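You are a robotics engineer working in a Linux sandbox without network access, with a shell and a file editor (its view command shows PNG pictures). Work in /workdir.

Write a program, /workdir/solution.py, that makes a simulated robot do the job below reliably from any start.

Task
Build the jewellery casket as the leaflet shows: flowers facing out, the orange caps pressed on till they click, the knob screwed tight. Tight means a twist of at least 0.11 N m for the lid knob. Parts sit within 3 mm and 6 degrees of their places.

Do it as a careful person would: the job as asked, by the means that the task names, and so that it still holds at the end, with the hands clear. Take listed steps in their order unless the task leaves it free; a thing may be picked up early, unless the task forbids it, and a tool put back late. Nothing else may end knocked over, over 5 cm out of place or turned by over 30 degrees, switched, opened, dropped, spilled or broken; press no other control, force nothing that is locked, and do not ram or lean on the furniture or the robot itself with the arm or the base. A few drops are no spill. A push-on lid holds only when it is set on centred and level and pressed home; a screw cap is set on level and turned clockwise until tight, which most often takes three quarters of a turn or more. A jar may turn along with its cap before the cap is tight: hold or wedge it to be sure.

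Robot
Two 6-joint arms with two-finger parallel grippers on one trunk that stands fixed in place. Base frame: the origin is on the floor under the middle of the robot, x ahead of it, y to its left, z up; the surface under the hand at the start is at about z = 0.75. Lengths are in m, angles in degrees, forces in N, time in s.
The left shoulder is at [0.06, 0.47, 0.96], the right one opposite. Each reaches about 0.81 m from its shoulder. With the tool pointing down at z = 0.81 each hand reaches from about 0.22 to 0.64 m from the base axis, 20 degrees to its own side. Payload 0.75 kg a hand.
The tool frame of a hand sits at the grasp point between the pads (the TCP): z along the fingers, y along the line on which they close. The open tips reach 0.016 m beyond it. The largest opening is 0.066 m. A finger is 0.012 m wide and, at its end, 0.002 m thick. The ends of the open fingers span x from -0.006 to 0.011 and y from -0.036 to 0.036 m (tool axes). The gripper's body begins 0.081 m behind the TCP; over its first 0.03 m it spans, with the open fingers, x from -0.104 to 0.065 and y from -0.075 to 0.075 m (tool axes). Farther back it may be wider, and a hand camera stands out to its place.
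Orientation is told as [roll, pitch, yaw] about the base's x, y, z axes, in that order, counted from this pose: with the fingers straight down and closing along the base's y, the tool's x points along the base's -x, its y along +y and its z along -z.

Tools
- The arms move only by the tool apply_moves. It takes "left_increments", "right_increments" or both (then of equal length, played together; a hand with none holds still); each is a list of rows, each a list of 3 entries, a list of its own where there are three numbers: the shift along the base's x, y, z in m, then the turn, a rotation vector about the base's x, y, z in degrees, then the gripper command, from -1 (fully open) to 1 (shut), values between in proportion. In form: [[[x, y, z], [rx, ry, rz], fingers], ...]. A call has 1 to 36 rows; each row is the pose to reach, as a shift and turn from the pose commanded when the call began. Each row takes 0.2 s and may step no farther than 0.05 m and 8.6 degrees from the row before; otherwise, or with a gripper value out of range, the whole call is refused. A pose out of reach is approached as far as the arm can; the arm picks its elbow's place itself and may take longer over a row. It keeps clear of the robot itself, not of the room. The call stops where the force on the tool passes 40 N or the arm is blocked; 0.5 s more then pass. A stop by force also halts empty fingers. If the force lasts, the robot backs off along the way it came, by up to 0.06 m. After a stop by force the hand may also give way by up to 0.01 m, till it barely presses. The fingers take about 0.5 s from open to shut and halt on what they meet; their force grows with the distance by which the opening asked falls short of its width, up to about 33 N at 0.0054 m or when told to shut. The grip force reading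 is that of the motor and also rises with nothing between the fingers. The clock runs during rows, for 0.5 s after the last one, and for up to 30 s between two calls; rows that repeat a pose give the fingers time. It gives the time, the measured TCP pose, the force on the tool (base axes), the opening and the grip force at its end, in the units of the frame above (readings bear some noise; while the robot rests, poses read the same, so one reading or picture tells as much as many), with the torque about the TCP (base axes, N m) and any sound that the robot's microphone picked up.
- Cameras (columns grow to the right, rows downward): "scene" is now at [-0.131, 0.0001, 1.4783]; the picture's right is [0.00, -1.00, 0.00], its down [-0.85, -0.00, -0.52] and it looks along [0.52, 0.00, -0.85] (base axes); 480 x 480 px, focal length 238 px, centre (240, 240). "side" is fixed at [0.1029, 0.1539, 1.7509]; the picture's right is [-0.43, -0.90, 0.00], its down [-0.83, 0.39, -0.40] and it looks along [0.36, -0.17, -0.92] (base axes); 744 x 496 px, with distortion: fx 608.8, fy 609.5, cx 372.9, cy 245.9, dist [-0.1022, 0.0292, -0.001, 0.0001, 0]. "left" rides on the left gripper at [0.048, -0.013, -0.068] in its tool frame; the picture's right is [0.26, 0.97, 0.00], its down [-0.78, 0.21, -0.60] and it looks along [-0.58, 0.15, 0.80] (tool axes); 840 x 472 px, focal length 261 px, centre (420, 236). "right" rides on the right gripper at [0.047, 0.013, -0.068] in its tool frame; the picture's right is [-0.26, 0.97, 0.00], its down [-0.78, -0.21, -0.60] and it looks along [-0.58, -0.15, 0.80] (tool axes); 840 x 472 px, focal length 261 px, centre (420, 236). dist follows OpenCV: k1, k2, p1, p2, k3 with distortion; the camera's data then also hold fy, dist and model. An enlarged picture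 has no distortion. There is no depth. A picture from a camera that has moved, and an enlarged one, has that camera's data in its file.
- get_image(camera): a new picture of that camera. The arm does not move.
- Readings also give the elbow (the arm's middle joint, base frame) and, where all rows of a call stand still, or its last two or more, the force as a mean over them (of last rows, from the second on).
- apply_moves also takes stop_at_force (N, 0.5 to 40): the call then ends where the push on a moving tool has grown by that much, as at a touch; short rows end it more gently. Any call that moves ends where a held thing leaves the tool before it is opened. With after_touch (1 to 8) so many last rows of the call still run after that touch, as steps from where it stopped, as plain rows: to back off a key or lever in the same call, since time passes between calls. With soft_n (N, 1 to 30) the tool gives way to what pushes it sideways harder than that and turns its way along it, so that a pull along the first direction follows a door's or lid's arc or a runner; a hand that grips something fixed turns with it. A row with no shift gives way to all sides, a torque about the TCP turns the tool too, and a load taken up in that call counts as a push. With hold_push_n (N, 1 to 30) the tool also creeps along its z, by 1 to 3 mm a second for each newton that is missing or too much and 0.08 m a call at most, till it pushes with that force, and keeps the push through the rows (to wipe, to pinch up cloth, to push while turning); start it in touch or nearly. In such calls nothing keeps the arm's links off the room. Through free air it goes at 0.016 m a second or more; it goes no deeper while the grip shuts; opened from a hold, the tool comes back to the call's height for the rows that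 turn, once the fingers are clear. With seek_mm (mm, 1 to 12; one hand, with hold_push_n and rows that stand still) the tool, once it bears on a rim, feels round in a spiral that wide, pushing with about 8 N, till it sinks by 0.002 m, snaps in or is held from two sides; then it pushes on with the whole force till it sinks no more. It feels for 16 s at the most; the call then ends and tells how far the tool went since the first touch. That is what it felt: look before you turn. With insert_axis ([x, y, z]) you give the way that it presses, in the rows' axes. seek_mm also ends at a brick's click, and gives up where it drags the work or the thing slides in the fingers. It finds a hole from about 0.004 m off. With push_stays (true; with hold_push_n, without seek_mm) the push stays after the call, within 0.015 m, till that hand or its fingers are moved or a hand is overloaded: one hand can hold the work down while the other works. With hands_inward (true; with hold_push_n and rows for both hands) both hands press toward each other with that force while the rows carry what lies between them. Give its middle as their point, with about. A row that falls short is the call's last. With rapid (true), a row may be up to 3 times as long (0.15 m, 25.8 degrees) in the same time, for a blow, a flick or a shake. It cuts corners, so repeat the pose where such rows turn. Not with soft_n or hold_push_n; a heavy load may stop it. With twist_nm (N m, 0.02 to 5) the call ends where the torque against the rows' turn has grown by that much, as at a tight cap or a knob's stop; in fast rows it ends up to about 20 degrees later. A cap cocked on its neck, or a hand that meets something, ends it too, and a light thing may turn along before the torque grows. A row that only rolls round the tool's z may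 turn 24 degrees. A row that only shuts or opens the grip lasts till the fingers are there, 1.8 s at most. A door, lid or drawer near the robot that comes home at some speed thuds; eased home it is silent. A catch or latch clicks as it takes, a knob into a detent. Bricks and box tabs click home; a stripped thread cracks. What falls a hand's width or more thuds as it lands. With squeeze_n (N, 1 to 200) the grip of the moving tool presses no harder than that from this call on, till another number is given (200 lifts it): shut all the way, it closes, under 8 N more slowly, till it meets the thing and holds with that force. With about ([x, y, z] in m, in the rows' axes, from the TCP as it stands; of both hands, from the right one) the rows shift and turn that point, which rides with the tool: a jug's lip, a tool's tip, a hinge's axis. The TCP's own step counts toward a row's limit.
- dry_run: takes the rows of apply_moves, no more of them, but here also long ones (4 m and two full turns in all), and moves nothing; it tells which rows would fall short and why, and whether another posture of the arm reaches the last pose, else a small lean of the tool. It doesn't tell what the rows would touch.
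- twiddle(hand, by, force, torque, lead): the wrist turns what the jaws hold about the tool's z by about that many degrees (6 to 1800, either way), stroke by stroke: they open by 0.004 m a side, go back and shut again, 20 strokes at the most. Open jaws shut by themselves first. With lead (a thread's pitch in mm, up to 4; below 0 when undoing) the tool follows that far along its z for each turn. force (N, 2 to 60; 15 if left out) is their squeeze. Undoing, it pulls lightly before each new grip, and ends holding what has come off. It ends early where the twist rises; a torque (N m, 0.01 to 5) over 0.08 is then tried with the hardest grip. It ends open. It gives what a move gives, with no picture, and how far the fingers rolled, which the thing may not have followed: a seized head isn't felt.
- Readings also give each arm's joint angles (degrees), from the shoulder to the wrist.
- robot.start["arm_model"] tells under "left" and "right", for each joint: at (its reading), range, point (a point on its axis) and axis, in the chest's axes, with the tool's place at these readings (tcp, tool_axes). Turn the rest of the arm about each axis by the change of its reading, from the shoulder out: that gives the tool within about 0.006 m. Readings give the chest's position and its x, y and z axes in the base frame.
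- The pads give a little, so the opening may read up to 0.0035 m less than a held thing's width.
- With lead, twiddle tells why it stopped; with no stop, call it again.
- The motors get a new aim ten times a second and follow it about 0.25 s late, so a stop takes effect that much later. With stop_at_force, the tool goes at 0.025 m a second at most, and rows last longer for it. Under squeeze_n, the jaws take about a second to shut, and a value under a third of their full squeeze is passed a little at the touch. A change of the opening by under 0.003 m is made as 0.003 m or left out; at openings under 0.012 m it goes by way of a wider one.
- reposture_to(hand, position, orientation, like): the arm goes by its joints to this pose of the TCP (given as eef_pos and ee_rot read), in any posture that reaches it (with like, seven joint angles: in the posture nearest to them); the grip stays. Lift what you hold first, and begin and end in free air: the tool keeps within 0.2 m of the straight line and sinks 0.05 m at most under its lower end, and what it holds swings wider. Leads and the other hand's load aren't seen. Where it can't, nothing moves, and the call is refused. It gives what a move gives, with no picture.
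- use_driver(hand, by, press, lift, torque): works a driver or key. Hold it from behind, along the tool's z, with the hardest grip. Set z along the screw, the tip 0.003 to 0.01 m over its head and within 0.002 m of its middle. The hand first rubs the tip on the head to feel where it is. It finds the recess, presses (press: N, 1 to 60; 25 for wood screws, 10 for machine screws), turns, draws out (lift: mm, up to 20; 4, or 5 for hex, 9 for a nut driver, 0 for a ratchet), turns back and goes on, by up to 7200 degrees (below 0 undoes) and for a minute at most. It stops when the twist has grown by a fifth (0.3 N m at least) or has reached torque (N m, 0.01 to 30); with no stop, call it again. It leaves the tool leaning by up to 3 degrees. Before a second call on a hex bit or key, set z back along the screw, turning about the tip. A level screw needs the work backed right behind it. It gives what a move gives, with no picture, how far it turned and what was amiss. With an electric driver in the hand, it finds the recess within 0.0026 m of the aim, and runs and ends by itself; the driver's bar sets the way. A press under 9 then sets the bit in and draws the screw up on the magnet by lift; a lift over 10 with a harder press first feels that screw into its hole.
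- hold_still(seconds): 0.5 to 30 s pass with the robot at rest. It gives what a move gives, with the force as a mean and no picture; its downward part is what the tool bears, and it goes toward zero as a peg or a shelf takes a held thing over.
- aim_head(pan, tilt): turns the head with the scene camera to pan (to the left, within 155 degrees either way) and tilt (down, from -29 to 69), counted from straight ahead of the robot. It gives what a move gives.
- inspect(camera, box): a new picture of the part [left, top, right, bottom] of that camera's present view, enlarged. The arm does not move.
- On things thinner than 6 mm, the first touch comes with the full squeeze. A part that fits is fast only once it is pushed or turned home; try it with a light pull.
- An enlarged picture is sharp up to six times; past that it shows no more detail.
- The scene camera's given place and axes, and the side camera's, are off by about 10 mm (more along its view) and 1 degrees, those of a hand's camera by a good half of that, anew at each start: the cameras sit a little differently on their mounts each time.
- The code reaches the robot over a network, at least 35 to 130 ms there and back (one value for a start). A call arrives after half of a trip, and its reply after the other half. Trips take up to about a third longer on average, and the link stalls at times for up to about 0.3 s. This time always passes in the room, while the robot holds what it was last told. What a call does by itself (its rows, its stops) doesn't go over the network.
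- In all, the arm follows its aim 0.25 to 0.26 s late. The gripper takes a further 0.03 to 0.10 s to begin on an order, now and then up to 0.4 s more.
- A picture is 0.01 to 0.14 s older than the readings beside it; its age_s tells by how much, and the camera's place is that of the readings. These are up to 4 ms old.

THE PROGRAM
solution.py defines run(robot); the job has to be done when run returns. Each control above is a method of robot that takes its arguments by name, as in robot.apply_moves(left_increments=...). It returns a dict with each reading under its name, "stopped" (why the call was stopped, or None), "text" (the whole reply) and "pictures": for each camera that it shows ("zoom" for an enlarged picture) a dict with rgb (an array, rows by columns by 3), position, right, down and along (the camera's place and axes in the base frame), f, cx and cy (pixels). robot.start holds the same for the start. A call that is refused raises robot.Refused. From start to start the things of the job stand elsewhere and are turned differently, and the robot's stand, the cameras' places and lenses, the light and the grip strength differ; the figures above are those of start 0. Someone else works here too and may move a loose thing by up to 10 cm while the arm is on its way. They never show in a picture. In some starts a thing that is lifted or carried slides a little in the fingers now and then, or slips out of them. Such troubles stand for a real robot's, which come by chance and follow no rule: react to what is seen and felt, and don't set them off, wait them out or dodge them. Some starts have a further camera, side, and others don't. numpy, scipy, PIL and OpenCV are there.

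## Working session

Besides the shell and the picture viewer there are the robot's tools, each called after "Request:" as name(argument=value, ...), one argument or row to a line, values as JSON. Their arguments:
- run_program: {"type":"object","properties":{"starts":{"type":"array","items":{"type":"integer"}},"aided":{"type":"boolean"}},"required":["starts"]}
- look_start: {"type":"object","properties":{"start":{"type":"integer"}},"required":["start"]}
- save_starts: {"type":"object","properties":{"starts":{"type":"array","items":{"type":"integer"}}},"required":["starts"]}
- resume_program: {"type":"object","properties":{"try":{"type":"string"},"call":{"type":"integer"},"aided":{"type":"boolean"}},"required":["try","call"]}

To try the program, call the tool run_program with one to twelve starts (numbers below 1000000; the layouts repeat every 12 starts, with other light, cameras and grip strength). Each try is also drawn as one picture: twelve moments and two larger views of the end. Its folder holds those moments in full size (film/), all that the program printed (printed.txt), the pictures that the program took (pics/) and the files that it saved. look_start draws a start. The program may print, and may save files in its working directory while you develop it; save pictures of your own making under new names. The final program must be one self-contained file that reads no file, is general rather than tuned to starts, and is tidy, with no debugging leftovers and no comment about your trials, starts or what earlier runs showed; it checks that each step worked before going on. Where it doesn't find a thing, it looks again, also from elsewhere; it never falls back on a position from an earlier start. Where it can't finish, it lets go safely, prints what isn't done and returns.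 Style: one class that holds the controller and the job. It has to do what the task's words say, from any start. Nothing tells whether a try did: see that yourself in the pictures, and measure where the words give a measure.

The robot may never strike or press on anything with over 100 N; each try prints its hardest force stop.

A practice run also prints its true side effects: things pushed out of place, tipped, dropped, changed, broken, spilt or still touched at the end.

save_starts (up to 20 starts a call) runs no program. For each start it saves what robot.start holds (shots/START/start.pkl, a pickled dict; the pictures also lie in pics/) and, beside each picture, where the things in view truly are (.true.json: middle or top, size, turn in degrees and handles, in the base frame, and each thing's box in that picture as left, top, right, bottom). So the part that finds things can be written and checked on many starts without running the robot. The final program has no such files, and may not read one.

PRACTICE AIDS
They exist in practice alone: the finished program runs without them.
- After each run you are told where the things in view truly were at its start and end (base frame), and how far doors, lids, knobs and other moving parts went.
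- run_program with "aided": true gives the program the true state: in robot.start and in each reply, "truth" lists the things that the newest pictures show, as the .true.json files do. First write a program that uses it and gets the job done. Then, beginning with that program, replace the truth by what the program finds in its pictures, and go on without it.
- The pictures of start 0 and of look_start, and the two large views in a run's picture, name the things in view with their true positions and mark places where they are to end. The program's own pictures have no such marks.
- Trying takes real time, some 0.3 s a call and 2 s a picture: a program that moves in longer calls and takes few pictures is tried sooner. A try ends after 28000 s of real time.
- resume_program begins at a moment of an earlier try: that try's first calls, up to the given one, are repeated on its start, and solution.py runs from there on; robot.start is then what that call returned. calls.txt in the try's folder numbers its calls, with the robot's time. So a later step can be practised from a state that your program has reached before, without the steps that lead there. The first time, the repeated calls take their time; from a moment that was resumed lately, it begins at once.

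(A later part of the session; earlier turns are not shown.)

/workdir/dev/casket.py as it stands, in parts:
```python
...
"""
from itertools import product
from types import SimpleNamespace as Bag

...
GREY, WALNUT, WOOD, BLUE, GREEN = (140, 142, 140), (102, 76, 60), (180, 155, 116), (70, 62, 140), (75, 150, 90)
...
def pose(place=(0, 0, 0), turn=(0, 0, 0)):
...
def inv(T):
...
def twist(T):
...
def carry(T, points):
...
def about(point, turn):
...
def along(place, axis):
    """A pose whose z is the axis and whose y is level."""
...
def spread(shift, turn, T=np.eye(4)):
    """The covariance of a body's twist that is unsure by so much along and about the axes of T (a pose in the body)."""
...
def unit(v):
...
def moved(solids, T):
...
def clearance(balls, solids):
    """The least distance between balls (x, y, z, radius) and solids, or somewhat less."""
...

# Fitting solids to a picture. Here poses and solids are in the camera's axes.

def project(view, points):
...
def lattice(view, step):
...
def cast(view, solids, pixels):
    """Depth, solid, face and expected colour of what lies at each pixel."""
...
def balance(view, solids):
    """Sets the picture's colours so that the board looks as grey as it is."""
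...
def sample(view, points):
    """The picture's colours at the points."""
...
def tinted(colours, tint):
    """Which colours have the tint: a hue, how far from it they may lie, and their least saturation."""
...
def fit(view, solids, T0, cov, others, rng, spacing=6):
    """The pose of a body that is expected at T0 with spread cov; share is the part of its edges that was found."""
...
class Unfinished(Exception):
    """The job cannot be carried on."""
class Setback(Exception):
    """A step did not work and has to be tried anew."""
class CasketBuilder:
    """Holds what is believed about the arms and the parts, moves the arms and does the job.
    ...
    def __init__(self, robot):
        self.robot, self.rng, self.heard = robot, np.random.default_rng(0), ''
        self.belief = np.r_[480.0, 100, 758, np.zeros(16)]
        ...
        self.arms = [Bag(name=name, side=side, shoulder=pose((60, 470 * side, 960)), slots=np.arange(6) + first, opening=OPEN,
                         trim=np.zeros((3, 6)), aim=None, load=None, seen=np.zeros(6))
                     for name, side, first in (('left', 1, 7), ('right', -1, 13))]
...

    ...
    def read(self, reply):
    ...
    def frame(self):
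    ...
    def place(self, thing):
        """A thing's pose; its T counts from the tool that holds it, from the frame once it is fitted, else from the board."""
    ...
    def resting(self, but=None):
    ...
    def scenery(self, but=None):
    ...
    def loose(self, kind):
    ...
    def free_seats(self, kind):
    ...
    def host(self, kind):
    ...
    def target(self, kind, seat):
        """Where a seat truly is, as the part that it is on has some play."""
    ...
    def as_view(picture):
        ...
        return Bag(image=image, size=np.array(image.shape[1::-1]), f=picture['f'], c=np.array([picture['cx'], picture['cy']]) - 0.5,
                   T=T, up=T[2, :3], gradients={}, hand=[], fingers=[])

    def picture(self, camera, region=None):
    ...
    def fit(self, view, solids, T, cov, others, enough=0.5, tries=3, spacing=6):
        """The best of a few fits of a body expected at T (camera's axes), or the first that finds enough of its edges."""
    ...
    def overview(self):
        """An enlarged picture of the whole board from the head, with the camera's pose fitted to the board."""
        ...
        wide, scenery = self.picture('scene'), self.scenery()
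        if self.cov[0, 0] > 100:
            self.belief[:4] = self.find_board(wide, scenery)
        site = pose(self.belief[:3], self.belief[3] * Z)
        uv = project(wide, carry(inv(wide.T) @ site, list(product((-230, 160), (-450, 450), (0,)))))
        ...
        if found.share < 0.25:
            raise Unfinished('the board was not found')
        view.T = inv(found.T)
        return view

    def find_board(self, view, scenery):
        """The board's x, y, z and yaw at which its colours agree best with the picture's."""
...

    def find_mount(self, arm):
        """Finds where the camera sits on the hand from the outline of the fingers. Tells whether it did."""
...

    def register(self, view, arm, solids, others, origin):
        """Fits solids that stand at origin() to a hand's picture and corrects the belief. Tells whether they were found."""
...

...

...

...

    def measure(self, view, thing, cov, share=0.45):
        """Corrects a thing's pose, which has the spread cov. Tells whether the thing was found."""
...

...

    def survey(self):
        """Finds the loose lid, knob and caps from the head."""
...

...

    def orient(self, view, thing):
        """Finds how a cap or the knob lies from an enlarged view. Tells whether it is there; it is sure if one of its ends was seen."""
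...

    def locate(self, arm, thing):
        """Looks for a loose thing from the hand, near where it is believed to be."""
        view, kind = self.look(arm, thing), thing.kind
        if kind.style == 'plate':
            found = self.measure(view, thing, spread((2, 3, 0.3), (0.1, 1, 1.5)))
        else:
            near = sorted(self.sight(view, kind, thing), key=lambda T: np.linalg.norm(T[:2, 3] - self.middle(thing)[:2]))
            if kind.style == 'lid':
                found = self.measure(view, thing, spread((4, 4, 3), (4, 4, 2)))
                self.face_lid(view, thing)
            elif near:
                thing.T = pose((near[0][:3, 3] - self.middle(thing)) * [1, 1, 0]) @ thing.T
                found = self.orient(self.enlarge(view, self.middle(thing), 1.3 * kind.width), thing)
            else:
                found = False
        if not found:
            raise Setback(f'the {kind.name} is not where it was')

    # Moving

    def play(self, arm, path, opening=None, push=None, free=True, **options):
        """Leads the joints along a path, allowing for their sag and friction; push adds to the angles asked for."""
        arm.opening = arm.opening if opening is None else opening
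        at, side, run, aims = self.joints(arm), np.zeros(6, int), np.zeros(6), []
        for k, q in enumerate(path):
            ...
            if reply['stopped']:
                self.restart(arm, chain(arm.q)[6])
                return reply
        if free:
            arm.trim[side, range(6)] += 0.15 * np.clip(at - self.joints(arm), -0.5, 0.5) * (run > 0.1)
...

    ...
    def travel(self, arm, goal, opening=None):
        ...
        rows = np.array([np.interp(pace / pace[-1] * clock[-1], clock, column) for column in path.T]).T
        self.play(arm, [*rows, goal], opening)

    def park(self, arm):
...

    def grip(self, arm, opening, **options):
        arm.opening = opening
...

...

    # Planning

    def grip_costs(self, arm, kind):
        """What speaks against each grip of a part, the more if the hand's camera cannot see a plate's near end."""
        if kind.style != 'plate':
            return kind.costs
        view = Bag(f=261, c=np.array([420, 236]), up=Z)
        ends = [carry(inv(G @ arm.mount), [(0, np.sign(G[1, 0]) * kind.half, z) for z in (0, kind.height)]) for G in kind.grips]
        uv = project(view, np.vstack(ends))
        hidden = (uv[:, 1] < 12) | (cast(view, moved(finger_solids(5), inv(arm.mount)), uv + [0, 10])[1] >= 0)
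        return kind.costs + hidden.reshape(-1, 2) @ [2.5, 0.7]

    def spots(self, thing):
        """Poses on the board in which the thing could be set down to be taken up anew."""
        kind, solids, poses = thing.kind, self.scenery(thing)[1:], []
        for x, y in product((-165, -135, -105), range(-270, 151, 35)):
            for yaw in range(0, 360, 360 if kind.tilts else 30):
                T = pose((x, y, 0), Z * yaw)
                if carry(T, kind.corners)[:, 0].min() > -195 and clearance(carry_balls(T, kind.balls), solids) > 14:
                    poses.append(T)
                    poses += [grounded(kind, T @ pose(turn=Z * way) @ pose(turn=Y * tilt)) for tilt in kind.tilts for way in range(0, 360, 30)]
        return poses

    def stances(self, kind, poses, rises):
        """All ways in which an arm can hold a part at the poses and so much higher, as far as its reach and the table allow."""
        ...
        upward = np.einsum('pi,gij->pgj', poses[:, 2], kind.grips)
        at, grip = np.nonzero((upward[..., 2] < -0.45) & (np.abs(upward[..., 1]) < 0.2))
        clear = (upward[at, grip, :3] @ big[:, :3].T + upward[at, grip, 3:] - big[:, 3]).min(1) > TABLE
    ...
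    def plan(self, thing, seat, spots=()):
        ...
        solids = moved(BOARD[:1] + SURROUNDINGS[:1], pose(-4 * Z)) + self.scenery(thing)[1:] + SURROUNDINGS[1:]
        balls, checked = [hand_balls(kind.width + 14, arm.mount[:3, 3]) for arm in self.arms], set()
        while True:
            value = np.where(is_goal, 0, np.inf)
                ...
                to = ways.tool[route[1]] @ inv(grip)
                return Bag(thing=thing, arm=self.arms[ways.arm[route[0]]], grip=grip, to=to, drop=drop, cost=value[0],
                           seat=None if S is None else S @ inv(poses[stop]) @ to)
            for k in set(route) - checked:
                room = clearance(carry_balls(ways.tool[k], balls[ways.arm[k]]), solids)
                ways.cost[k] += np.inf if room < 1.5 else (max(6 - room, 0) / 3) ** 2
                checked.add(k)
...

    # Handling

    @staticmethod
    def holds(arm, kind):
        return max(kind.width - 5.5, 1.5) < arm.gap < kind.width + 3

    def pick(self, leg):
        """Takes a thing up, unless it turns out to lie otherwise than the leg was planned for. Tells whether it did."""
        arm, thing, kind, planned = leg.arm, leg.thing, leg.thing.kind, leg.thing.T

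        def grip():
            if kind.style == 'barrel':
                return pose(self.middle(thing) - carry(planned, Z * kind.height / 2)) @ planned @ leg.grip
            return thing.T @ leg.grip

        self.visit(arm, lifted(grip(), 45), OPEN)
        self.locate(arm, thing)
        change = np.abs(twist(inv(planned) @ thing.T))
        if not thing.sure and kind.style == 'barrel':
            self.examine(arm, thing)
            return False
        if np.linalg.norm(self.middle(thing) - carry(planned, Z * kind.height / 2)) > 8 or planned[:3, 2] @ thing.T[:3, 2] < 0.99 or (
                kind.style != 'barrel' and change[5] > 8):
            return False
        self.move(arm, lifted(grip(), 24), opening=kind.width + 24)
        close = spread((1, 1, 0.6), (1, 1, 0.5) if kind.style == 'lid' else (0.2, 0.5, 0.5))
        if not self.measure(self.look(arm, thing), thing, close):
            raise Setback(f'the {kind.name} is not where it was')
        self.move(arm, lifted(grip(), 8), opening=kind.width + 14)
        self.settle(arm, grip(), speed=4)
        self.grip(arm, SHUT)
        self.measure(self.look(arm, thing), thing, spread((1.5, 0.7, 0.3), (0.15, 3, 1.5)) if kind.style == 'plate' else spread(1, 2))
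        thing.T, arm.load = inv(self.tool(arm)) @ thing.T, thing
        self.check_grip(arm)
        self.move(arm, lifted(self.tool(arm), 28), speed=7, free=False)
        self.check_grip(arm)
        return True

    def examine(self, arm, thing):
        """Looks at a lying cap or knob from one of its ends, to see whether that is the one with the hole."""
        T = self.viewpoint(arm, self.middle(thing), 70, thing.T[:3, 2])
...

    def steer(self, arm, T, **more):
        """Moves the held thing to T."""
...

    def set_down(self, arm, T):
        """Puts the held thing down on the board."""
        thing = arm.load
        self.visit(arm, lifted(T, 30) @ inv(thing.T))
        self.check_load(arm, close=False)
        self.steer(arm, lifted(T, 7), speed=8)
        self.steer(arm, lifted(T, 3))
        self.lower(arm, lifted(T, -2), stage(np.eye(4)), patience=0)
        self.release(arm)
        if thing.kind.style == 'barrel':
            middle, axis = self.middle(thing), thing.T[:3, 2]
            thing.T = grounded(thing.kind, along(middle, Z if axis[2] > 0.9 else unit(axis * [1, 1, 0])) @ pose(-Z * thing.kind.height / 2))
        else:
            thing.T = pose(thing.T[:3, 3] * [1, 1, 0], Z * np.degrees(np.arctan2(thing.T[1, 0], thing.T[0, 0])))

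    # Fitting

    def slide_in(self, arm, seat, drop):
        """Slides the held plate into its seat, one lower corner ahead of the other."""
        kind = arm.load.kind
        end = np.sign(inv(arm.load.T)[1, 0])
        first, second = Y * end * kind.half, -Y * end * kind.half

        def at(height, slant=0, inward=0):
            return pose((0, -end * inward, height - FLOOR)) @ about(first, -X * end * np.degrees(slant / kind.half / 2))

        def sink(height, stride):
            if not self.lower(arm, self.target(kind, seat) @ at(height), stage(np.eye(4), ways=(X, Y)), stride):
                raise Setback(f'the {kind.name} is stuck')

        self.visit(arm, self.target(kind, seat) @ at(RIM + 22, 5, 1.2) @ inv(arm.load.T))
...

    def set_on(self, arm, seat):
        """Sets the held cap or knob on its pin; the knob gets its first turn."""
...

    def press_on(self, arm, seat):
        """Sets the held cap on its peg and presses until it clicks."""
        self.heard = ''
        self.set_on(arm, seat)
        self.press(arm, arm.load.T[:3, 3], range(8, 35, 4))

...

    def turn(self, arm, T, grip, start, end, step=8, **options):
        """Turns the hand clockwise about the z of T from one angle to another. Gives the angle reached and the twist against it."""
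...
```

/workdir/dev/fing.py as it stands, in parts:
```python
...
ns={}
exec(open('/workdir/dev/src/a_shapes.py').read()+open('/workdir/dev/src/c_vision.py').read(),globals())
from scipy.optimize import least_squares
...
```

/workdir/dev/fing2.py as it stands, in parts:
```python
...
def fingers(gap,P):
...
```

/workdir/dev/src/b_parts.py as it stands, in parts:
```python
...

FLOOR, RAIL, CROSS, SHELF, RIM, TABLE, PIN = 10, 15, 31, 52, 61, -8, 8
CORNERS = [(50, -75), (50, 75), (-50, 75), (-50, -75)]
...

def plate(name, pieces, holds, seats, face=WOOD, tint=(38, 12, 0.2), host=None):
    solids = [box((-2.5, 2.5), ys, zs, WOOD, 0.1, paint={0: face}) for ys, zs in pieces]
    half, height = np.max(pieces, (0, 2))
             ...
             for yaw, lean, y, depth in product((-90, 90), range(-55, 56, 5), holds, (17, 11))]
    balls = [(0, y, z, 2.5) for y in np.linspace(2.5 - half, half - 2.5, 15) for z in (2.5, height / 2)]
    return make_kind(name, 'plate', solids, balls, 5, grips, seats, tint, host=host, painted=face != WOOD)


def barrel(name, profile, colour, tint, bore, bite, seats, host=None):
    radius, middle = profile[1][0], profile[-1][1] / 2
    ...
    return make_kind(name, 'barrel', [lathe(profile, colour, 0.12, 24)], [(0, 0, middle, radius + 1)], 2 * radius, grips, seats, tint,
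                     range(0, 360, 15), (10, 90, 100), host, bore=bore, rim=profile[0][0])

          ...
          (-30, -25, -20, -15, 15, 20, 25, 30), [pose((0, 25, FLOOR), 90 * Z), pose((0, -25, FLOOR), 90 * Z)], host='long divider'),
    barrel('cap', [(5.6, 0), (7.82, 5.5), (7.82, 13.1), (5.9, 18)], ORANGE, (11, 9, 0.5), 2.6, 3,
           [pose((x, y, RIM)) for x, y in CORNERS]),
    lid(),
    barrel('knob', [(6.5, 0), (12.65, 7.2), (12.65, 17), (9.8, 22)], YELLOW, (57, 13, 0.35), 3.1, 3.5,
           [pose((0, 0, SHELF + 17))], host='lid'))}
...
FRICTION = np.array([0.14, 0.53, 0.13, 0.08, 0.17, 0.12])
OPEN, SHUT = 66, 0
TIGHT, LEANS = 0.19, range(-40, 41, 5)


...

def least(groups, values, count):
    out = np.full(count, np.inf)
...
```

```bash
cd /workdir/dev
cp -r src src_ctx4
python3 - <<'EOF'
import re
s=open('src/b_parts.py').read()
def rep(old,new,count=1):
    global s
    assert old in s, old
    s=s.replace(old,new,count)
rep("FLOOR, RAIL, CROSS, SHELF, RIM, TABLE, PIN = 10, 15, 31, 52, 61, -8, 8","FLOOR, RAIL, CROSS, SHELF, RIM, TABLE = 10, 15, 31, 52, 61, -8\nWOOD_TINT, TIGHT = (38, 12, 0.2), 0.25")
rep("TIGHT, LEANS = 0.19, range(-40, 41, 5)\n","")
rep('''def plate(name, pieces, holds, seats, face=WOOD, tint=(38, 12, 0.2), host=None):
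''','''def plate(name, pieces, holds, seats, face=WOOD, tint=WOOD_TINT, host=None):
    """A plate is held by its upper edge; one that lies flat is taken across its width and stood on its end first."""
''')
rep('''    balls = [(0, y, z, 2.5) for y in np.linspace(2.5 - half, half - 2.5, 15) for z in (2.5, height / 2)]
    return make_kind(name, 'plate', solids, balls, 5, grips, seats, tint, host=host, painted=face != WOOD)
''','''    grips += [(pose((0, y, height / 2), Y * side) @ pinch(Z * (4.9 * np.sin(np.radians(abs(lean))) - 3), 0, yaw, lean), (lean / 45) ** 2 + (y / 30) ** 2)
              for side, yaw, lean, y in product((-90, 90), (-90, 90), range(-30, 61, 15), holds)]
    balls = [(0, y, z, 2.5) for y in np.linspace(2.5 - half, half - 2.5, 15) for z in (2.5, height / 2, height - 2.5)]
    return make_kind(name, 'plate', solids, balls, 5, grips, seats, tint, tilts=[90 * X, -90 * X, 90 * Y, -90 * Y], host=host, painted=face != WOOD)
''')
rep("def barrel(name, profile, colour, tint, bore, bite, seats, host=None):","def barrel(name, profile, colour, tint, bore, pin, bite, seats, host=None):")
rep("range(0, 360, 15), (10, 90, 100), host, bore=bore, rim=profile[0][0])","range(0, 360, 15), [10 * Y, 90 * Y, 100 * Y], host, bore=bore, pin=pin, rim=profile[0][0])")
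rep("(11, 9, 0.5), 2.6, 3,","(11, 9, 0.5), 2.6, 8, 3,")
rep("(57, 13, 0.35), 3.1, 3.5,","(57, 13, 0.35), 3.1, 7, 3.5,")
rep('''def least(groups''','''def girth(kind, grip):
    """How thick a part is between the fingers."""
    return kind.height if kind.style == 'plate' and abs(grip[2, 1]) > 0.5 else kind.width


def least(groups''')
open('src/b_parts.py','w').write(s)

s=open('src/d_job.py').read()
def swap(start,end,new):
    global s
    a=s.index(start); b=s.index(end,a) if end else len(s)
    s=s[:a]+new+s[b:]
rep("trim=np.zeros((3, 6)), aim=None, load=None, seen=np.zeros(6))","trim=np.zeros((3, 6)), aim=None, load=None, leg=None, seen=np.zeros(6))")
rep("T=T, up=T[2, :3], gradients={}, hand=[], fingers=[])","T=T, up=T[2, :3], gradients={}, hand=[], fingers=[], whole=None)")
rep('''        if self.cov[0, 0] > 100:
            self.belief[:4] = self.find_board(wide, scenery)
''','''        if self.astray:
            self.belief[:4] = self.find_board(wide, scenery)
''')
rep('''            raise Unfinished('the board was not found')
        view.T = inv(found.T)
''','''            self.lose_board()
        view.T, view.whole = inv(found.T), wide
''')
rep('''    def find_mount(self, arm):''','''    def lose_board(self):
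        self.astray = True
        self.cov[:4, :4] += np.diag([12, 12, 2, 1.5]) ** 2 * (self.cov[0, 0] < 100)
        raise Setback('the board is not where it was')

    def find_mount(self, arm):''')
rep("self.robot, self.rng, self.heard = robot, np.random.default_rng(0), ''","self.robot, self.rng, self.heard, self.astray = robot, np.random.default_rng(0), '', True")
swap("    def register(self","    def measure(self",'''    def register(self, view, arm, solids, others, origin, slack=0):
        """Fits solids that stand at origin() to a hand's picture and, if they are found, corrects the belief. Gives the fit.

        slack is how far the board may have been pushed.
        """
        prior, doubt = self.belief.copy(), self.cov + np.diag(np.r_[1, 1, 0, 0.12, np.zeros(15)] * slack) ** 2

        def expected(belief):
            self.belief = belief
            T = inv(self.tool(arm) @ arm.mount) @ origin()
            self.belief = prior
            return T

        T = expected(prior)
        H = np.array([twist(inv(T) @ expected(prior + step)) for step in np.eye(len(prior)) * 0.01]).T * 100
        cov = H @ doubt @ H.T + spread(0.05, 0.02)
        found = self.fit(view, solids, T, cov, moved(others, T @ inv(origin())) + view.hand, 0.45)
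        found.taken = found.share > 0.45 and found.count > 60 if slack else found.share > 0.3 and found.count > 14
        if found.taken:
            gain, belief = doubt @ H.T @ inv(cov), prior
            for _ in range(3):
                belief = prior + gain @ (twist(inv(expected(belief)) @ found.T) + H @ (belief - prior))
            self.belief, self.cov = belief, doubt - gain @ (cov - found.cov) @ gain.T
        return found

    def look(self, arm, but=None, close=False):
        """A picture from a hand, by which the belief is corrected; close: for work on the frame, which may have shifted."""
        self.read(self.robot.hold_still(seconds=0.5))
        view = self.picture(arm.name)
        travelled = min(np.abs(arm.q - arm.seen).max() / 25, 1)
        self.cov[arm.slots, arm.slots] += np.array([0.08, 0.08, 0.1, 0.22, 0.22, 0.22]) ** 2 * (0.08 + travelled)
        arm.seen = arm.q
        T = inv(self.tool(arm) @ arm.mount)
        view.up, view.fingers = T[:3, 2], moved(finger_solids(arm.gap), inv(arm.mount))
        view.hand = view.fingers + (moved(self.solids([arm.load]), T) if arm.load else [])
        known = [t for t in self.resting(but) if t.sure and (t.kind.style == 'plate' or t.seat is not None)]
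        fixed, rough = BOARD + moved(FRAME, self.frame()), [Bag(**{**vars(s), 'doubt': 1.0}) for s in self.solids(known)]
        unsure = self.solids([t for t in self.resting() if all(t is not other for other in known)])
        balance(view, moved(fixed + rough + unsure, T) + view.hand)
        for slack in (0, 8):
            found = self.register(view, arm, fixed + rough, unsure, lambda: np.eye(4), slack)
            if found.taken:
                break
        if found.share < 0.22 and len(found.marks.points) > 200:
            self.lose_board()
        if close:
            self.cov[4:7, 4:7] += np.diag([0.4, 0.4, 0.2]) ** 2
            self.register(view, arm, FRAME, BOARD + rough + unsure, self.frame)
        view.T, view.located = self.tool(arm) @ arm.mount, found.taken
        return view

    def enlarge(self, view, point, radius):
        """An enlarged part of a view, taken while its camera has not moved, that shows the ball about the point."""
        whole, point = view.whole or view, carry(inv(view.T), point)
        half = whole.size / whole.size[1] * np.clip(radius * whole.f / max(point[2], 1), whole.size[1] / 10, whole.size[1] / 2 - 1)
        corner = np.clip(project(whole, point) - half, 0, whole.size - 2 * half - 1)
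        zoom = self.picture(view.camera, [int(v) for v in (*corner, *(corner + 2 * half))])
        return Bag(**{**vars(view), 'image': zoom.image * view.gain, 'size': zoom.size, 'f': zoom.f, 'c': zoom.c, 'gradients': {}})

''')
swap("    def survey(self):","    def orient(self",'''    def sight_plate(self, view, kind):
        """The pose, upright, leaning or lying, of a plate that fills a patch of its colours which nothing known explains."""
        def coloured(image):
            return cv2.morphologyEx(np.uint8(tinted(image, kind.tint) | tinted(image, WOOD_TINT)), cv2.MORPH_CLOSE, np.ones((3, 3))) > 0

        camera, centre, others = inv(view.T), pose(-Z * kind.height / 2), moved(self.scenery(), inv(view.T)) + view.hand
        seen = coloured(view.image[1::2, 1::2])
        _, which, _, expected = cast(view, others, lattice(view, 2))
        evidence = np.pad(np.where(seen, ~coloured(expected.reshape(*seen.shape, 3)), -1.0 * (which.reshape(seen.shape) < 1)), 1)
        ys, zs = np.linspace(8 - kind.half, kind.half - 8, 6), np.linspace(7, kind.height - 7, 3)
        inside = list(product((0,), ys, zs))
        around = [*product((0,), ys, (-9, kind.height + 9)), *product((0,), (-kind.half - 9, kind.half + 9), zs)]
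        places = np.array([*product(range(-230, 171, 8), range(-430, 431, 8), (0,)), *product(range(-48, 49, 8), range(-72, 73, 8), (RIM,))])
        guesses = []
        for roll, yaw in product((-45, 0, 45, 90), range(0, 180, 10)):
            T = grounded(kind, pose(turn=Z * yaw) @ pose(turn=Y * roll) @ centre)
            uv = project(view, carry(camera, places)[:, None] + carry(T, inside + around) @ view.T[:3, :3])
            votes = evidence[tuple(np.clip(uv // 2 + 1, 0, view.size // 2 + 1).astype(int).T[::-1])]
            scores = votes[:len(inside)].mean(0) - 0.5 * votes[len(inside):].mean(0)
            guesses.append((scores.max(), roll, pose(places[scores.argmax()]) @ T))
        fits = []
        for _, rolled in groupby(guesses, lambda guess: guess[1]):
            score, _, guess = max(rolled, key=lambda guess: guess[0])
            if score > 0.3:
                zoom = self.enlarge(view, carry(guess, Z * kind.height / 2), kind.half + 25)
                for T in [guess] + [guess @ about(Z * kind.height / 2, 180 * X)] * (not kind.painted):
                    fits.append(self.fit(zoom, kind.solids, camera @ T, spread(5, (6, 12, 6), inv(centre)), others, 0.8, spacing=4))
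        return [view.T @ found.T for found in sorted(fits, key=lambda found: -found.share)[:1] if found.share > 0.5]

    def gather(self, view, kind):
        """Adds what a view shows of the missing parts of a kind."""
        missing = len(self.free_seats(kind)) - len(self.loose(kind))
        poses = (self.sight_plate if kind.style == 'plate' else self.sight)(view, kind) if missing else []
        poses = [T for T in poses if all(np.linalg.norm(T[:2, 3] - decoy[:2]) > 15 for decoy in self.decoys)]
        self.things += [Bag(kind=kind, T=T, seat=None, sure=False) for T in poses[:missing]]
        for thing in self.loose(kind):
            if kind.style == 'lid':
                self.measure(view, thing, spread((4, 4, 3), (4, 4, 3)), 0.3)
                self.face_lid(view, thing)
            elif kind.style == 'plate' and kind.painted:
                self.face_panel(view, thing)

    def survey(self):
        """Looks from the head for the loose parts, and finds the board and calibrates the hands if that is due."""
        for arm in self.arms:
            self.park(arm)
        view = self.overview()
        self.things = [thing for thing in self.things if thing.kind.style == 'plate' or thing.seat is not None]
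        for kind in sorted(KINDS.values(), key=lambda kind: ('lid', 'barrel', 'plate').index(kind.style)):
            self.gather(view, kind)
        for arm in self.arms * self.astray:
            if not any(self.watch(arm, (-20, 70 * arm.side, 20), distance) and self.find_mount(arm) and self.look(arm).located
                       for distance in (190, 150, 170)):
                raise Setback(f'the {arm.name} hand is not calibrated')
        self.astray = False

    def search(self, kind):
        """Looks for a missing part from the head, and then with the hands from place to place."""
        self.survey()
        for y, x in product((-330, -120, 120, 330), (-120, 80)):
            arm = self.arms[int(self.belief[1] + y < 0)]
            if not self.loose(kind) and self.watch(arm, (x, y, 0), 170):
                self.gather(self.look(arm), kind)
        if not self.loose(kind):
            if not self.decoys:
                raise Unfinished(f'a {kind.name} is nowhere to be seen')
            self.decoys = []
            raise Setback(f'a {kind.name} is not found')

    def lose(self, thing):
        """Forgets a thing that is not where it was believed to be."""
        self.things = [other for other in self.things if other is not thing]
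        if not thing.sure and thing.seat is None:
            self.decoys.append(thing.T[:3, 3])
        raise Setback(f'the {thing.kind.name} is not where it was')

    @staticmethod
    def face_lid(view, thing):
        """Turns the lid's pose by half a turn if the pink petals are on its other side."""
        petals = np.array([(-11 + x, y + side, 5) for x in (-5, 0, 5) for y in (-36, 44) for side in (-2, 2)])
        pink = [(sample(view, carry(inv(view.T) @ thing.T, petals * [s, s, 1])) @ [1, -2, 1]).mean() for s in (1, -1)]
        if pink[1] > pink[0]:
            thing.T = thing.T @ pose(turn=180 * Z)

    def face_panel(self, view, thing):
        """Turns a panel's pose by half a turn if its flowers are seen to be on its other side."""
        kind, T = thing.kind, inv(view.T) @ thing.T
        points = carry(T, list(product((0,), np.linspace(-0.8, 0.8, 15) * kind.half, np.linspace(0.2, 0.8, 5) * kind.height)))
        uv = project(view, points)
        _, which, face, _ = cast(view, moved(kind.solids, T) + moved(self.scenery(thing), inv(view.T)) + view.hand, uv)
        shown = (which == 0) & (face < 3) & (face != 1) & ((uv > 0) & (uv < view.size)).all(1)
        paint, wood = (tinted(sample(view, points)[None], tint)[0][shown].sum() for tint in (kind.tint, WOOD_TINT))
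        if (wood > 10 + 4 * paint) if T[:3, 0] @ T[:3, 3] > 0 else (paint > 10 + wood / 2):
            thing.T = thing.T @ pose(turn=180 * Z)

''')
swap("    def locate(self","    # Moving",'''    def locate(self, arm, thing):
        """Looks for a loose thing from the hand, near where it is believed to be."""
        view, kind = self.look(arm, thing), thing.kind
        if kind.style == 'barrel':
            near = sorted(self.sight(view, kind, thing), key=lambda T: np.linalg.norm(T[:2, 3] - self.middle(thing)[:2]))
            if near:
                thing.T = pose((near[0][:3, 3] - self.middle(thing)) * [1, 1, 0]) @ thing.T
            found = near and self.orient(self.enlarge(view, self.middle(thing), 1.3 * kind.width), thing)
        elif kind.style == 'lid':
            found = self.measure(view, thing, spread((4, 4, 3), (4, 4, 2)))
            self.face_lid(view, thing)
        else:
            found = self.measure(view, thing, spread((2, 3, 0.3), (0.1, 1, 1.5)) if thing.sure else spread(4, 4, pose(Z * kind.height / 2)))
        if not found:
            self.lose(thing)

''')
rep("arm.opening = arm.opening if opening is None else opening\n","arm.opening = arm.opening if opening is None else min(opening, OPEN)\n")
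rep('''                self.restart(arm, chain(arm.q)[6])
                return reply''','''                self.restart(arm, chain(arm.q)[6])
                self.check_grip(arm)
                return reply''')
rep('''        self.play(arm, [*rows, goal], opening)
''','''        if self.play(arm, [*rows, goal], opening)['stopped']:
            raise Setback(f'the {arm.name} arm is blocked')
''')
swap("    def grip(self, arm","    # Planning",'''    def grip(self, arm, opening):
        arm.opening = min(opening, OPEN)
        self.read(self.robot.apply_moves(**{arm.name + '_increments': [[[0, 0, 0], [0, 0, 0], 1 - 2 * arm.opening / OPEN]] * 2}))

    def easiest(self, arm, tools, costs, balls, room, but=None):
        """The index of the tool pose that suits the arm best and leaves so much room round the balls, or None."""
        costs, solids = costs + self.strain(arm, tools), self.scenery(but) + SURROUNDINGS
        return next((k for k in np.argsort(costs) if np.isfinite(costs[k]) and clearance(carry_balls(tools[k], balls), solids) > room), None)

    def watch(self, arm, point, distance, way=Z):
        """Brings the hand to where its camera sees the point, if possible along the way or against it. Tells whether it could."""
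        tools = np.array([pinch(point, 0, yaw, lean) @ pose((-15, 0, 16 - distance)) for yaw in range(0, 360, 20) for lean in range(-30, 61, 10)])
        k = self.easiest(arm, tools, 12 * (1 - np.abs(unit(point - (tools @ arm.mount)[:, :3, 3]) @ way)), self.bulk(arm, OPEN), 18)
        if k is not None:
            self.visit(arm, tools[k], OPEN)
        return k is not None

''')
swap("    def grip_costs(self","    def stances(self",'''    def grip_costs(self, arm, kind):
        """What speaks against each grip of a part, the more if the hand's camera cannot see a plate's near end or would touch it."""
        if kind.style != 'plate':
            return kind.costs
        view = Bag(f=261, c=np.array([420, 236]), up=Z)
        ends = [carry(inv(G @ arm.mount), [(0, np.sign(G[1, 0]) * kind.half, z) for z in (0, kind.height)]) for G in kind.grips]
        uv = project(view, np.vstack(ends))
        hidden = (uv[:, 1] < 12) | (cast(view, moved(finger_solids(5), inv(arm.mount)), uv + [0, 10])[1] >= 0)
        camera = hand_balls(OPEN, arm.mount[:3, 3])[:1]
        touching = [clearance(carry_balls(G, camera), kind.solids) < 2 for G in kind.grips]
        return np.where(touching, np.inf, kind.costs + hidden.reshape(-1, 2) @ [2.5, 0.7])

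    def spots(self, thing):
        """Poses on the board in which the thing could be set down to be taken up anew."""
        kind, solids = thing.kind, self.scenery(thing)[1:]
        tilts = [(0, 0, 0), *kind.tilts] if kind.style == 'barrel' or self.place(thing)[2, 2] < 0.9 else [(0, 0, 0)]
        turned = [grounded(kind, pose(turn=Z * yaw) @ pose(turn=tilt) @ pose(-Z * kind.height / 2)) for tilt in tilts for yaw in range(0, 360, 30)]
        poses = [pose((x, y, 0)) @ T for x in (-165, -135, -105) for y in range(-270, 151, 35) for T in turned]
        return [T for T in poses if carry(T, kind.corners)[:, 0].min() > -195 and clearance(carry_balls(T, kind.balls), solids) > 14]

''')
rep("at, grip = np.nonzero((upward[..., 2] < -0.45) & (np.abs(upward[..., 1]) < 0.2))","""askew = np.r_[0.75 if kind.style == 'plate' else 0.3, [0.2] * (len(poses) - 1)]
        at, grip = np.nonzero((upward[..., 2] < -0.45) & (np.abs(upward[..., 1]) < askew[:, None]))""")
rep("""        balls, checked = [hand_balls(kind.width + 14, arm.mount[:3, 3]) for arm in self.arms], set()
""","""        balls = [{size: hand_balls(size + 14, arm.mount[:3, 3]) for size in (kind.width, kind.height)} for arm in self.arms]
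        checked = set()
""")
rep("""                room = clearance(carry_balls(ways.tool[k], balls[ways.arm[k]]), solids)
""","""                size = girth(kind, inv(poses[ways.at[k]]) @ ways.tool[k])
                room = clearance(carry_balls(ways.tool[k], balls[ways.arm[k]][size]), solids)
""")
rep("grip=grip, to=to, drop=drop, cost=value[0],\n                           seat=","grip=grip, to=to, drop=drop, cost=value[0],\n                           girth=girth(kind, grip), seat=")
swap("    # Handling","    def steer(self",'''    # Handling

    @staticmethod
    def holds(arm, size):
        return max(size - 5.5, 1.5) < arm.gap < size + 3

    def over(self, thing, T):
        """The tool's pose T raised until the fingers are well above the thing."""
        top = carry(self.place(thing), thing.kind.corners)[:, 2].max()
        return lifted(T, max(45, top + 27 - carry(T, (3, 0, 16.5))[2]))

    def raise_load(self, arm):
        """Lifts the held thing straight up, out of the frame if it is in it."""
        corners = carry(self.place(arm.load), arm.load.kind.corners)
        inside = (np.abs(corners.mean(0)[:2]) < [65, 90]).all()
        self.move(arm, lifted(self.tool(arm), max(28, inside * (RIM + 20 - corners[:, 2].min()))), speed=7, free=False)
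        self.check_grip(arm)

    def pick(self, leg):
        """Takes a thing up, unless it turns out to lie otherwise than the leg was planned for. Tells whether it did."""
        arm, thing, kind, planned = leg.arm, leg.thing, leg.thing.kind, leg.thing.T
        standing = kind.style == 'plate' and thing.sure

        def shift():
            return self.middle(thing) - carry(planned, Z * kind.height / 2)

        def grip():
            return (pose(shift()) @ planned if kind.style == 'barrel' else thing.T) @ leg.grip

        self.visit(arm, self.over(thing, grip()), OPEN)
        self.locate(arm, thing)
        if kind.style == 'barrel' and not thing.sure:
            if self.watch(arm, self.middle(thing), 70, thing.T[:3, 2]):
                self.locate(arm, thing)
            return False
        if np.linalg.norm(shift()) > 8 or (planned * thing.T).sum(0)[2 if kind.style == 'barrel' else 0:3].min() < 0.99:
            return False
        self.move(arm, lifted(grip(), 24), opening=leg.girth + 24)
        if not self.measure(self.look(arm, thing), thing, spread((1, 1, 0.6), (0.2, 0.5, 0.5) if standing or kind.style == 'barrel' else 1)):
            self.lose(thing)
        self.move(arm, lifted(grip(), 8), opening=leg.girth + 14)
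        self.settle(arm, grip(), speed=4)
        self.grip(arm, SHUT)
        arm.load, arm.leg, thing.T = thing, leg, inv(self.tool(arm)) @ thing.T
        self.check_grip(arm)
        tool = self.tool(arm)
        view = self.look(arm)
        thing.T = inv(self.tool(arm)) @ tool @ thing.T
        self.measure(view, thing, spread((1.5, 0.7, 0.3), (0.15, 3, 1.5)) if standing else spread(1, 2))
        leg.held = thing.T
        self.raise_load(arm)
        return True

    def release(self, arm, seat=None):
        thing = arm.load
        T = self.place(thing)
        thing.T, thing.seat, thing.sure, thing.arm, arm.load = T if seat is None else inv(self.frame()) @ T, seat, seat is None, arm, None
        self.grip(arm, arm.leg.girth + 14)
        self.move(arm, self.over(thing, self.tool(arm)), speed=10)

    def check_grip(self, arm):
        """Raises a setback if the load is gone; one that slips out right over its seat may have fallen into it."""
        thing = arm.load
        if thing is None or self.holds(arm, arm.leg.girth):
            return
        seat = arm.leg.seat
        if seat is not None and np.linalg.norm((self.place(thing) - self.frame() @ seat)[:2, 3]) < 6:
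            self.release(arm, seat)
            raise Setback(f'the {thing.kind.name} has slipped')
        self.release(arm)
        self.lose(thing)

    def see_load(self, arm, close=False):
        """Looks how the held thing lies in the fingers and, if close, where its seat is. Tells whether the thing was seen."""
        view, thing = self.look(arm, close=close), arm.load
        self.check_grip(arm)
        if close and thing.kind.host:
            self.measure(view, self.host(thing.kind), spread((0.5, 0.7, 0.2), (0.2, 1, 0.3)))
        if thing.kind.style == 'barrel':
            view = self.enlarge(view, carry(self.place(thing), Z * thing.kind.height / 2), 1.2 * thing.kind.width)
        slides = ((1, 0.4, 1), (2.5, 2.5, 1.5)), ((4, 1, 4), (6, 12, 5)), ((7, 1, 7), (6, 30, 5))
        return any(self.measure(view, thing, spread(shift, turn, inv(thing.T) @ PADS)) for shift, turn in slides)

    def check_load(self, arm):
        name = arm.load.kind.name
        if not self.see_load(arm, True):
            raise Setback(f'the {name} is not seen in the hand')
        slide = twist(inv(PADS) @ arm.load.T @ inv(arm.leg.held) @ PADS)
        if np.linalg.norm(slide[:3]) > 8 or np.linalg.norm(slide[3:]) > 15:
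            raise Setback(f'the {name} has slid too far in the fingers')

''')
swap("    def set_down(self","    # Fitting",'''    def set_down(self, arm, T):
        """Puts the held thing down on the board."""
        thing = arm.load
        self.visit(arm, lifted(T, 30) @ inv(thing.T))
        self.see_load(arm)
        self.steer(arm, lifted(T, 7), speed=8)
        self.steer(arm, lifted(T, 3))
        self.lower(arm, lifted(T, -2), stage(np.eye(4)), patience=0)
        self.release(arm)
        if thing.kind.style == 'barrel':
            middle, axis = self.middle(thing), thing.T[:3, 2]
            thing.T = grounded(thing.kind, along(middle, Z if axis[2] > 0.9 else unit(axis * [1, 1, 0])) @ pose(-Z * thing.kind.height / 2))
        else:
            thing.T, thing.sure = pose((thing.T - T)[:3, 3] * [1, 1, 0]) @ T, T[2, 2] > 0.9

    def withdraw(self, arm):
        """Takes a hand straight up from its work, and puts down what it holds."""
        self.check_grip(arm)
        if arm.load is None:
            if arm.aim is not None and self.tool(arm)[2, 3] < 130:
                self.move(arm, lifted(self.tool(arm), 45))
            return
        self.raise_load(arm)
        spots, arm.leg.seat = np.array(self.spots(arm.load)), None
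        k = self.easiest(arm, spots @ inv(arm.load.T), 5.0 * (spots[:, 2, 2] < 0.999), hand_balls(arm.leg.girth + 14, arm.mount[:3, 3]), -2)
        if k is None:
            raise Unfinished(f'there is no place to put the {arm.load.kind.name} down')
        self.set_down(arm, spots[k])

''')
swap("    def set_on(self","    def press_on(self",'''    def tamp(self, arm, thing):
        """Presses on the middle of a thing's top with the tips of the shut fingers."""
        kind, top = thing.kind, carry(self.place(thing), Z * thing.kind.height)
        ways = list(product(range(0, 360, 15), range(-45, 46, 5)))
        tips = np.array([(3.2 - 4.9 * np.sign(lean), 0, 16.5) for _, lean in ways])
        tools = np.array([pinch(top, 0, *way) @ pose((3.2, 0, 16.5) - tip) for way, tip in zip(ways, tips)])
        k = self.easiest(arm, tools, np.array([(lean / 30) ** 2 for _, lean in ways]), hand_balls(SHUT, arm.mount[:3, 3]), 1.5, thing)
        if k is not None:
            self.visit(arm, lifted(tools[k], 25), SHUT)
            self.look(arm, thing, close=True)
            self.settle(arm, lifted(tools[k], 3), speed=6)
            self.move(arm, lifted(tools[k], -1), speed=2, free=False)
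            self.press(arm, tips[k], range(8, 35, 4) if kind.name == 'cap' else (3, 6))
            self.move(arm, lifted(tools[k], 45), speed=8, opening=OPEN / 2)

    def set_on(self, arm, seat):
        """Sets the held cap or knob on its pin."""
        thing, kind = arm.load, arm.load.kind
        self.visit(arm, lifted(self.target(kind, seat), kind.pin + 18) @ inv(thing.T))
        self.check_load(arm)
        for attempt in range(7):
            self.steer(arm, lifted(self.target(kind, seat), kind.pin + 6), speed=5)
            self.check_load(arm)
            T = self.target(kind, seat) @ pose(turn=Z * 135 * attempt) @ pose(X * 0.9 * (attempt > 1)) @ pose(turn=-Z * 135 * attempt)
            self.line_up(arm, lifted(T, kind.pin), [np.zeros(3)], 1.5, 0.7)
            for height in (kind.pin - 0.5, kind.pin - 2.5, 3):
                self.steer(arm, lifted(T, height), speed=2.5, free=False)
            for force in (0.4, 0.7, 0):
                self.check_grip(arm)
                miss = self.place(thing)[:3, 3] - T[:3, 3]
                if np.hypot(*miss[:2]) < 3 and miss[2] < 5.8:
                    return
                if force:
                    self.sway(arm, lifted(T, 3.5), stage(T, ways=(X, Y)), force)
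        raise Setback(f'the {kind.name} does not go on')

''')
rep('''        self.heard = ''
        self.set_on(arm, seat)
''','''        self.set_on(arm, seat)
''')
swap("    def turn(self",None,'''    def turn(self, arm, T, grip, start, end, **options):
        """Turns the hand clockwise about the z of T from one angle to another. Gives the angle reached and the twist against it."""
        tools = np.array([T @ pose(turn=-Z * angle) @ grip for angle in np.linspace(start, end, int(abs(end - start) / 8.01) + 2)])
        reply = self.play(arm, self.angles(arm, tools[[*range(1, len(tools)), -1]]), free=False, **options)
        tool = self.tool(arm)
        if reply['stopped']:
            return end - twist(tool @ inv(tools[-1]))[5], 0.11
        return end, reply[arm.name + '_moment'] @ tool[:3, 2] / tool[2, 2]

    def tighten(self, knob):
        """Turns the knob stroke by stroke, in small steps once it resists, until it bears a twist well over that asked for.

        Should the fingers slip short of that twist, a lower one that lasts will do.
        """
        kind, wide, twists = knob.kind, knob.kind.width + 22, [0] * 6
        ways = [(sweep - 1.25 * abs(lean), arm, pinch(Z * kind.height / 2, 3, -15 * k, lean), sweep) for arm in self.arms
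                for lean in range(-40, 41, 5) for k, sweep in enumerate(self.sweeps(arm, knob, pinch(Z * kind.height / 2, 3, 0, lean)))]
        _, arm, grip, sweep = max(ways, key=lambda way: way[0])
        self.visit(arm, lifted(self.place(knob) @ grip, 30), wide)
        for _ in range(2200 // max(sweep, 45)):
            view = self.look(arm, knob, close=True)
            if not any(self.measure(view, knob, spread(shift, 0.3)) for shift in (1, 4)):
                self.lose(knob)
            knob.T = pose(knob.T[:3, 3] - knob.seat[:3, 3]) @ knob.seat
            T, angle, tight = self.place(knob), 0, False
            self.settle(arm, T @ grip, 1.6, speed=6)
            self.grip(arm, SHUT)
            while angle < sweep and not tight and self.holds(arm, kind.width):
                step, options = (2.5, {}) if max(twists[-4:]) > 0.1 else (48, {'twist_nm': 0.1})
                angle, felt = self.turn(arm, lifted(T, -2.5), grip, angle, min(angle + step, sweep), **options)
                twists.append(felt)
                tight = felt > TIGHT or min(twists[-6:]) > 0.16
            self.grip(arm, wide)
            if tight:
                self.move(arm, lifted(self.tool(arm), 45), speed=10)
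                return arm
            self.turn(arm, T, grip, angle, 0)
        raise Unfinished('the knob does not get tight')

    def misfit(self, view, thing):
        """How far a thing is seen to be from its seat, as a twist, or None if it is not seen there."""
        thing.T = thing.seat.copy()
        if not any(self.measure(view, thing, spread(*size)) for size in (((0.7, 1, 2), (1, 1.5, 0.4)), ((2, 2, 8), (4, 4, 2)))):
            return None
        miss = twist(inv(thing.seat) @ thing.T)
        thing.T = lifted(thing.T, max(-miss[2], 0))
        return np.abs(twist(inv(thing.seat) @ thing.T))

    def secure(self, thing):
        """Sees that a thing that was let go in its seat is home, and turns or presses it home where that is needed."""
        kind = thing.kind
        arm = self.tighten(thing) if kind.name == 'knob' else thing.arm
        for attempt in range(4):
            miss = self.misfit(self.look(arm, thing, close=True), thing)
            centred = miss is not None and miss[:2].max() < 2.5
            thing.sure = centred and miss[2] < 3 and miss[3:].max() < 4.5 and (kind.name != 'cap' or 'snap' in self.heard)
            if thing.sure or attempt == 3:
                break
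            if attempt and centred and kind.name not in ('lid', 'knob'):
                self.tamp(arm, thing)
            else:
                self.watch(arm, carry(self.place(thing), Z * kind.height), 80 + 25 * attempt)
        if thing.sure:
            return
        if kind.name == 'knob':
            raise Unfinished('the knob is tight, but it or the lid is not seen to be in its place')
        if miss is None:
            self.lose(thing)
        thing.T, thing.seat = self.place(thing), None
        raise Setback(f'the {kind.name} is not home')

    # The job

    def fit_part(self, kind):
        """Brings a part of a kind to that free seat which is hardest to get to."""
        if not self.loose(kind):
            self.search(kind)
        legs = [(self.best_leg(kind, seat), seat) for seat in self.free_seats(kind)]
        leg, seat = max(legs, key=lambda pair: pair[0].cost if pair[0] else -1)
        for _ in range(12):
            if leg is None:
                break
            if self.pick(leg):
                if leg.seat is None:
                    self.set_down(leg.arm, leg.to)
                else:
                    self.heard = ''
                    {'cap': self.press_on, 'lid': self.lay_in, 'knob': self.set_on}.get(kind.name, self.slide_in)(leg.arm, leg.seat)
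                    return self.release(leg.arm, leg.seat)
            leg = self.best_leg(kind, seat)
        raise Setback(f'a {kind.name} cannot be taken to its seat')

    def open_steps(self):
        """The kinds of parts that are not yet all home, in the leaflet's order."""
        return [kind for kind in KINDS.values() if sum(t.kind is kind and t.seat is not None and t.sure for t in self.things) < len(kind.seats)]

    def build(self):
        """Takes the leaflet's steps in their order; after a setback it clears the hands, looks round and goes on."""
        for _ in range(14):
            try:
                for arm in self.arms:
                    self.withdraw(arm)
                self.survey()
                while self.open_steps():
                    fresh = next((thing for thing in self.things if thing.seat is not None and not thing.sure), None)
                    if fresh:
                        self.secure(fresh)
                    else:
                        self.fit_part(self.open_steps()[0])
                return
            except (Setback, self.robot.Refused) as setback:
                trouble = str(setback)
        raise Unfinished(trouble)

    def work(self):
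        try:
            self.build()
        except Unfinished as trouble:
            print(f'Stopped because {trouble}. Not done:', ', '.join(kind.name for kind in self.open_steps()))
        for step, arm in product((self.withdraw, self.park), self.arms):
            with suppress(Setback, Unfinished, self.robot.Refused):
                step(arm)


def run(robot):
    CasketBuilder(robot).work()
''')
rep("    def slide_in(self, arm, seat, drop):","    def slide_in(self, arm, seat):")
rep("        kind = arm.load.kind\n        end = np.sign","        kind, drop = arm.load.kind, arm.leg.drop\n        end = np.sign")
open('src/d_job.py','w').write(s)
s=open('src/b_parts.py').read()
rep("OPEN, SHUT = 66, 0\n","OPEN, SHUT, PADS = 66, 0, pose((3, 0, 13))\n")
open('src/b_parts.py','w').write(s)
s=open('src/a_shapes.py').read()
rep("from itertools import product\n","from contextlib import suppress\nfrom itertools import groupby, product\n")
open('src/a_shapes.py','w').write(s)
EOF
python3 build.py; python3 -m pyflakes casket.py 2>&1 | head; grep -n "PIN\|viewpoint\|examine\|seated" casket.py; cat t9.py t15.py sl.py
```

```text
python3.13: No module named pyflakes
import pickle,time,json,glob,sys
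from casket import *
np.set_printoptions(precision=0,suppress=True,linewidth=200)
for n in map(int,sys.argv[1].split(',')):
    s=pickle.load(open(f'../shots/{n}/start.pkl','rb')); b=CasketBuilder(Bag(start=s))
    tr={}
    for f in glob.glob(f'../shots/{n}/pics/*.true.json'):
        for x in json.load(open(f))['things']: tr[(x['name'],tuple(x['centre']))]=x
    t=list(tr.values()); F=[np.array(x['centre']) for x in t if x['name']=='casket frame'][0]*1e3; F[2]=758
    b.belief[:2]=F[:2]
    for x in t:
        k={'painted lid':'lid','corner cap':'cap','lid knob':'knob'}.get(x['name'])
        if k:
            k=KINDS[k]; T=pose(np.array(x['centre'])*1e3-F,Z*(x['yaw']+90))@pose(turn=Y*x['tilt']*(k.name!='lid'))@pose(-Z*k.height/2)
            b.things.append(Bag(kind=k,T=T,seat=None,sure=True))
    out=[]; t0=time.time()
    for kind in KINDS.values():
        while b.free_seats(kind):
            seat=max([(b.best_leg(kind,S),S) for S in b.free_seats(kind)],key=lambda p:p[0].cost if p[0] else 0)[1]
            for hop in range(5):
                leg=b.best_leg(kind,seat)
                if leg is None:
                    out.append(f'NONE-{kind.name}{seat[:2,3]}'); th=(b.loose(kind)+[Bag(kind=kind)])[0]; th.T=th.seat=seat
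                    if not any(th is t for t in b.things): b.things.append(th)
                    break
                th=leg.thing; l=[np.degrees(np.arcsin((T@leg.grip)[2,0])) for T in (th.T,leg.to)]
                out.append(f"{kind.name.replace('long ','L').replace('short ','S')[:4]}:{leg.arm.name[0]}{l[0]:.0f}"+(f'/{l[1]:.0f}' if abs(l[0]-l[1])>1 else '')+(f'd{leg.drop}' if leg.drop else '')+(f'({leg.cost:.0f})' if leg.cost>3 else '')+('>' if leg.seat is None else ''))
                th.T=leg.to
                if leg.seat is not None: th.T=th.seat=leg.seat; break
                if kind.style=='barrel':
                    ax=th.T[:3,2]; th.T=grounded(kind,along(b.middle(th),Z if ax[2]>.9 else unit(ax*[1,1,0]))@pose(-Z*kind.height/2))
    print(n,F[:2],' '.join(out),f'{time.time()-t0:.0f}s',flush=True)
from off import *
class B(CasketBuilder):
    def park(s,a): pass
    def overview(s):
        v=s.picture('scene',1); T=inv(v.T)@pose(s.belief[:3],s.belief[3]*Z); balance(v,moved(s.scenery(),T))
        v.T=inv(s.fit(v,s.scenery(),T,spread(12,1.5)+spread(5,.7,inv(T)),[],spacing=4).T); return v
for r in sys.argv[1].split(','):
    b,d=load(r,5,B); b.decoys=[]; b.survey(); F,tr=layout(int(r.split('start')[1]))
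    for t in b.things[7:]:
        m=b.middle(t); x=min(tr,key=lambda x:np.linalg.norm(x[1]-m))
        print(r,t.kind.name,m.round(),x[0],(m-x[1]).round(1),*((twist(t.T)[3:].round(),x[2]) if t.kind.name=='lid' else ()))
import sys,glob,re
for r in sys.argv[1].split(','):
  for run in sorted(glob.glob(f'/workdir/runs/{r}*')):
    L=open(run+'/log.txt').read().split('\n'); out=[]; print('==',run[14:])
    for l in L:
        m=re.match(r'\s*(\d+)\s+([\d.]+)\s+(.*)',l)
        if not m:
            if 'Error' in l or 'Unfinished' in l or 'Setback' in l: out.append('\n!! '+l.strip()[:150])
            continue
        n,t,x=m.groups(); w=x.split()
        if x.startswith('> fit_part'): out.append(f'\n[{n} {float(t):.0f}s] '+' '.join(w[2:4] if w[2] in('long','short') else w[2:3])+':')
        elif x.startswith('> pick'): out.append(f'pick@{n}'+re.search(r'arm=(\w)',x).group(1))
        elif x.startswith('< pick False'): out.append('replan')
        elif re.match(r'> (set_down|enter|examine|survey|press_on|screw_on|lay_in|slide_in|seek|recover|stroke|tamp)',x): out.append(w[1]+'@'+n)
        elif x.startswith('> sway'): out.append('~')
        elif x.startswith('< lower False'): out.append('STUCK@'+n)
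        elif x.startswith('< seated'): out.append(x[2:]+'@'+n)
        elif re.match('STOPPED|SOUND|REFUSED|SETBACK|NOTE',x): out.append(f'<{n} {x[:90]}>')
        elif x.startswith('fit') and len(sys.argv)>2 and float(w[2])<float(sys.argv[2]): out.append(f'(fit {n}_{w[0][3:]} {w[2]})')
    print(' '.join(out).replace('~ ~','~~').replace('~ ~','~~'))
```

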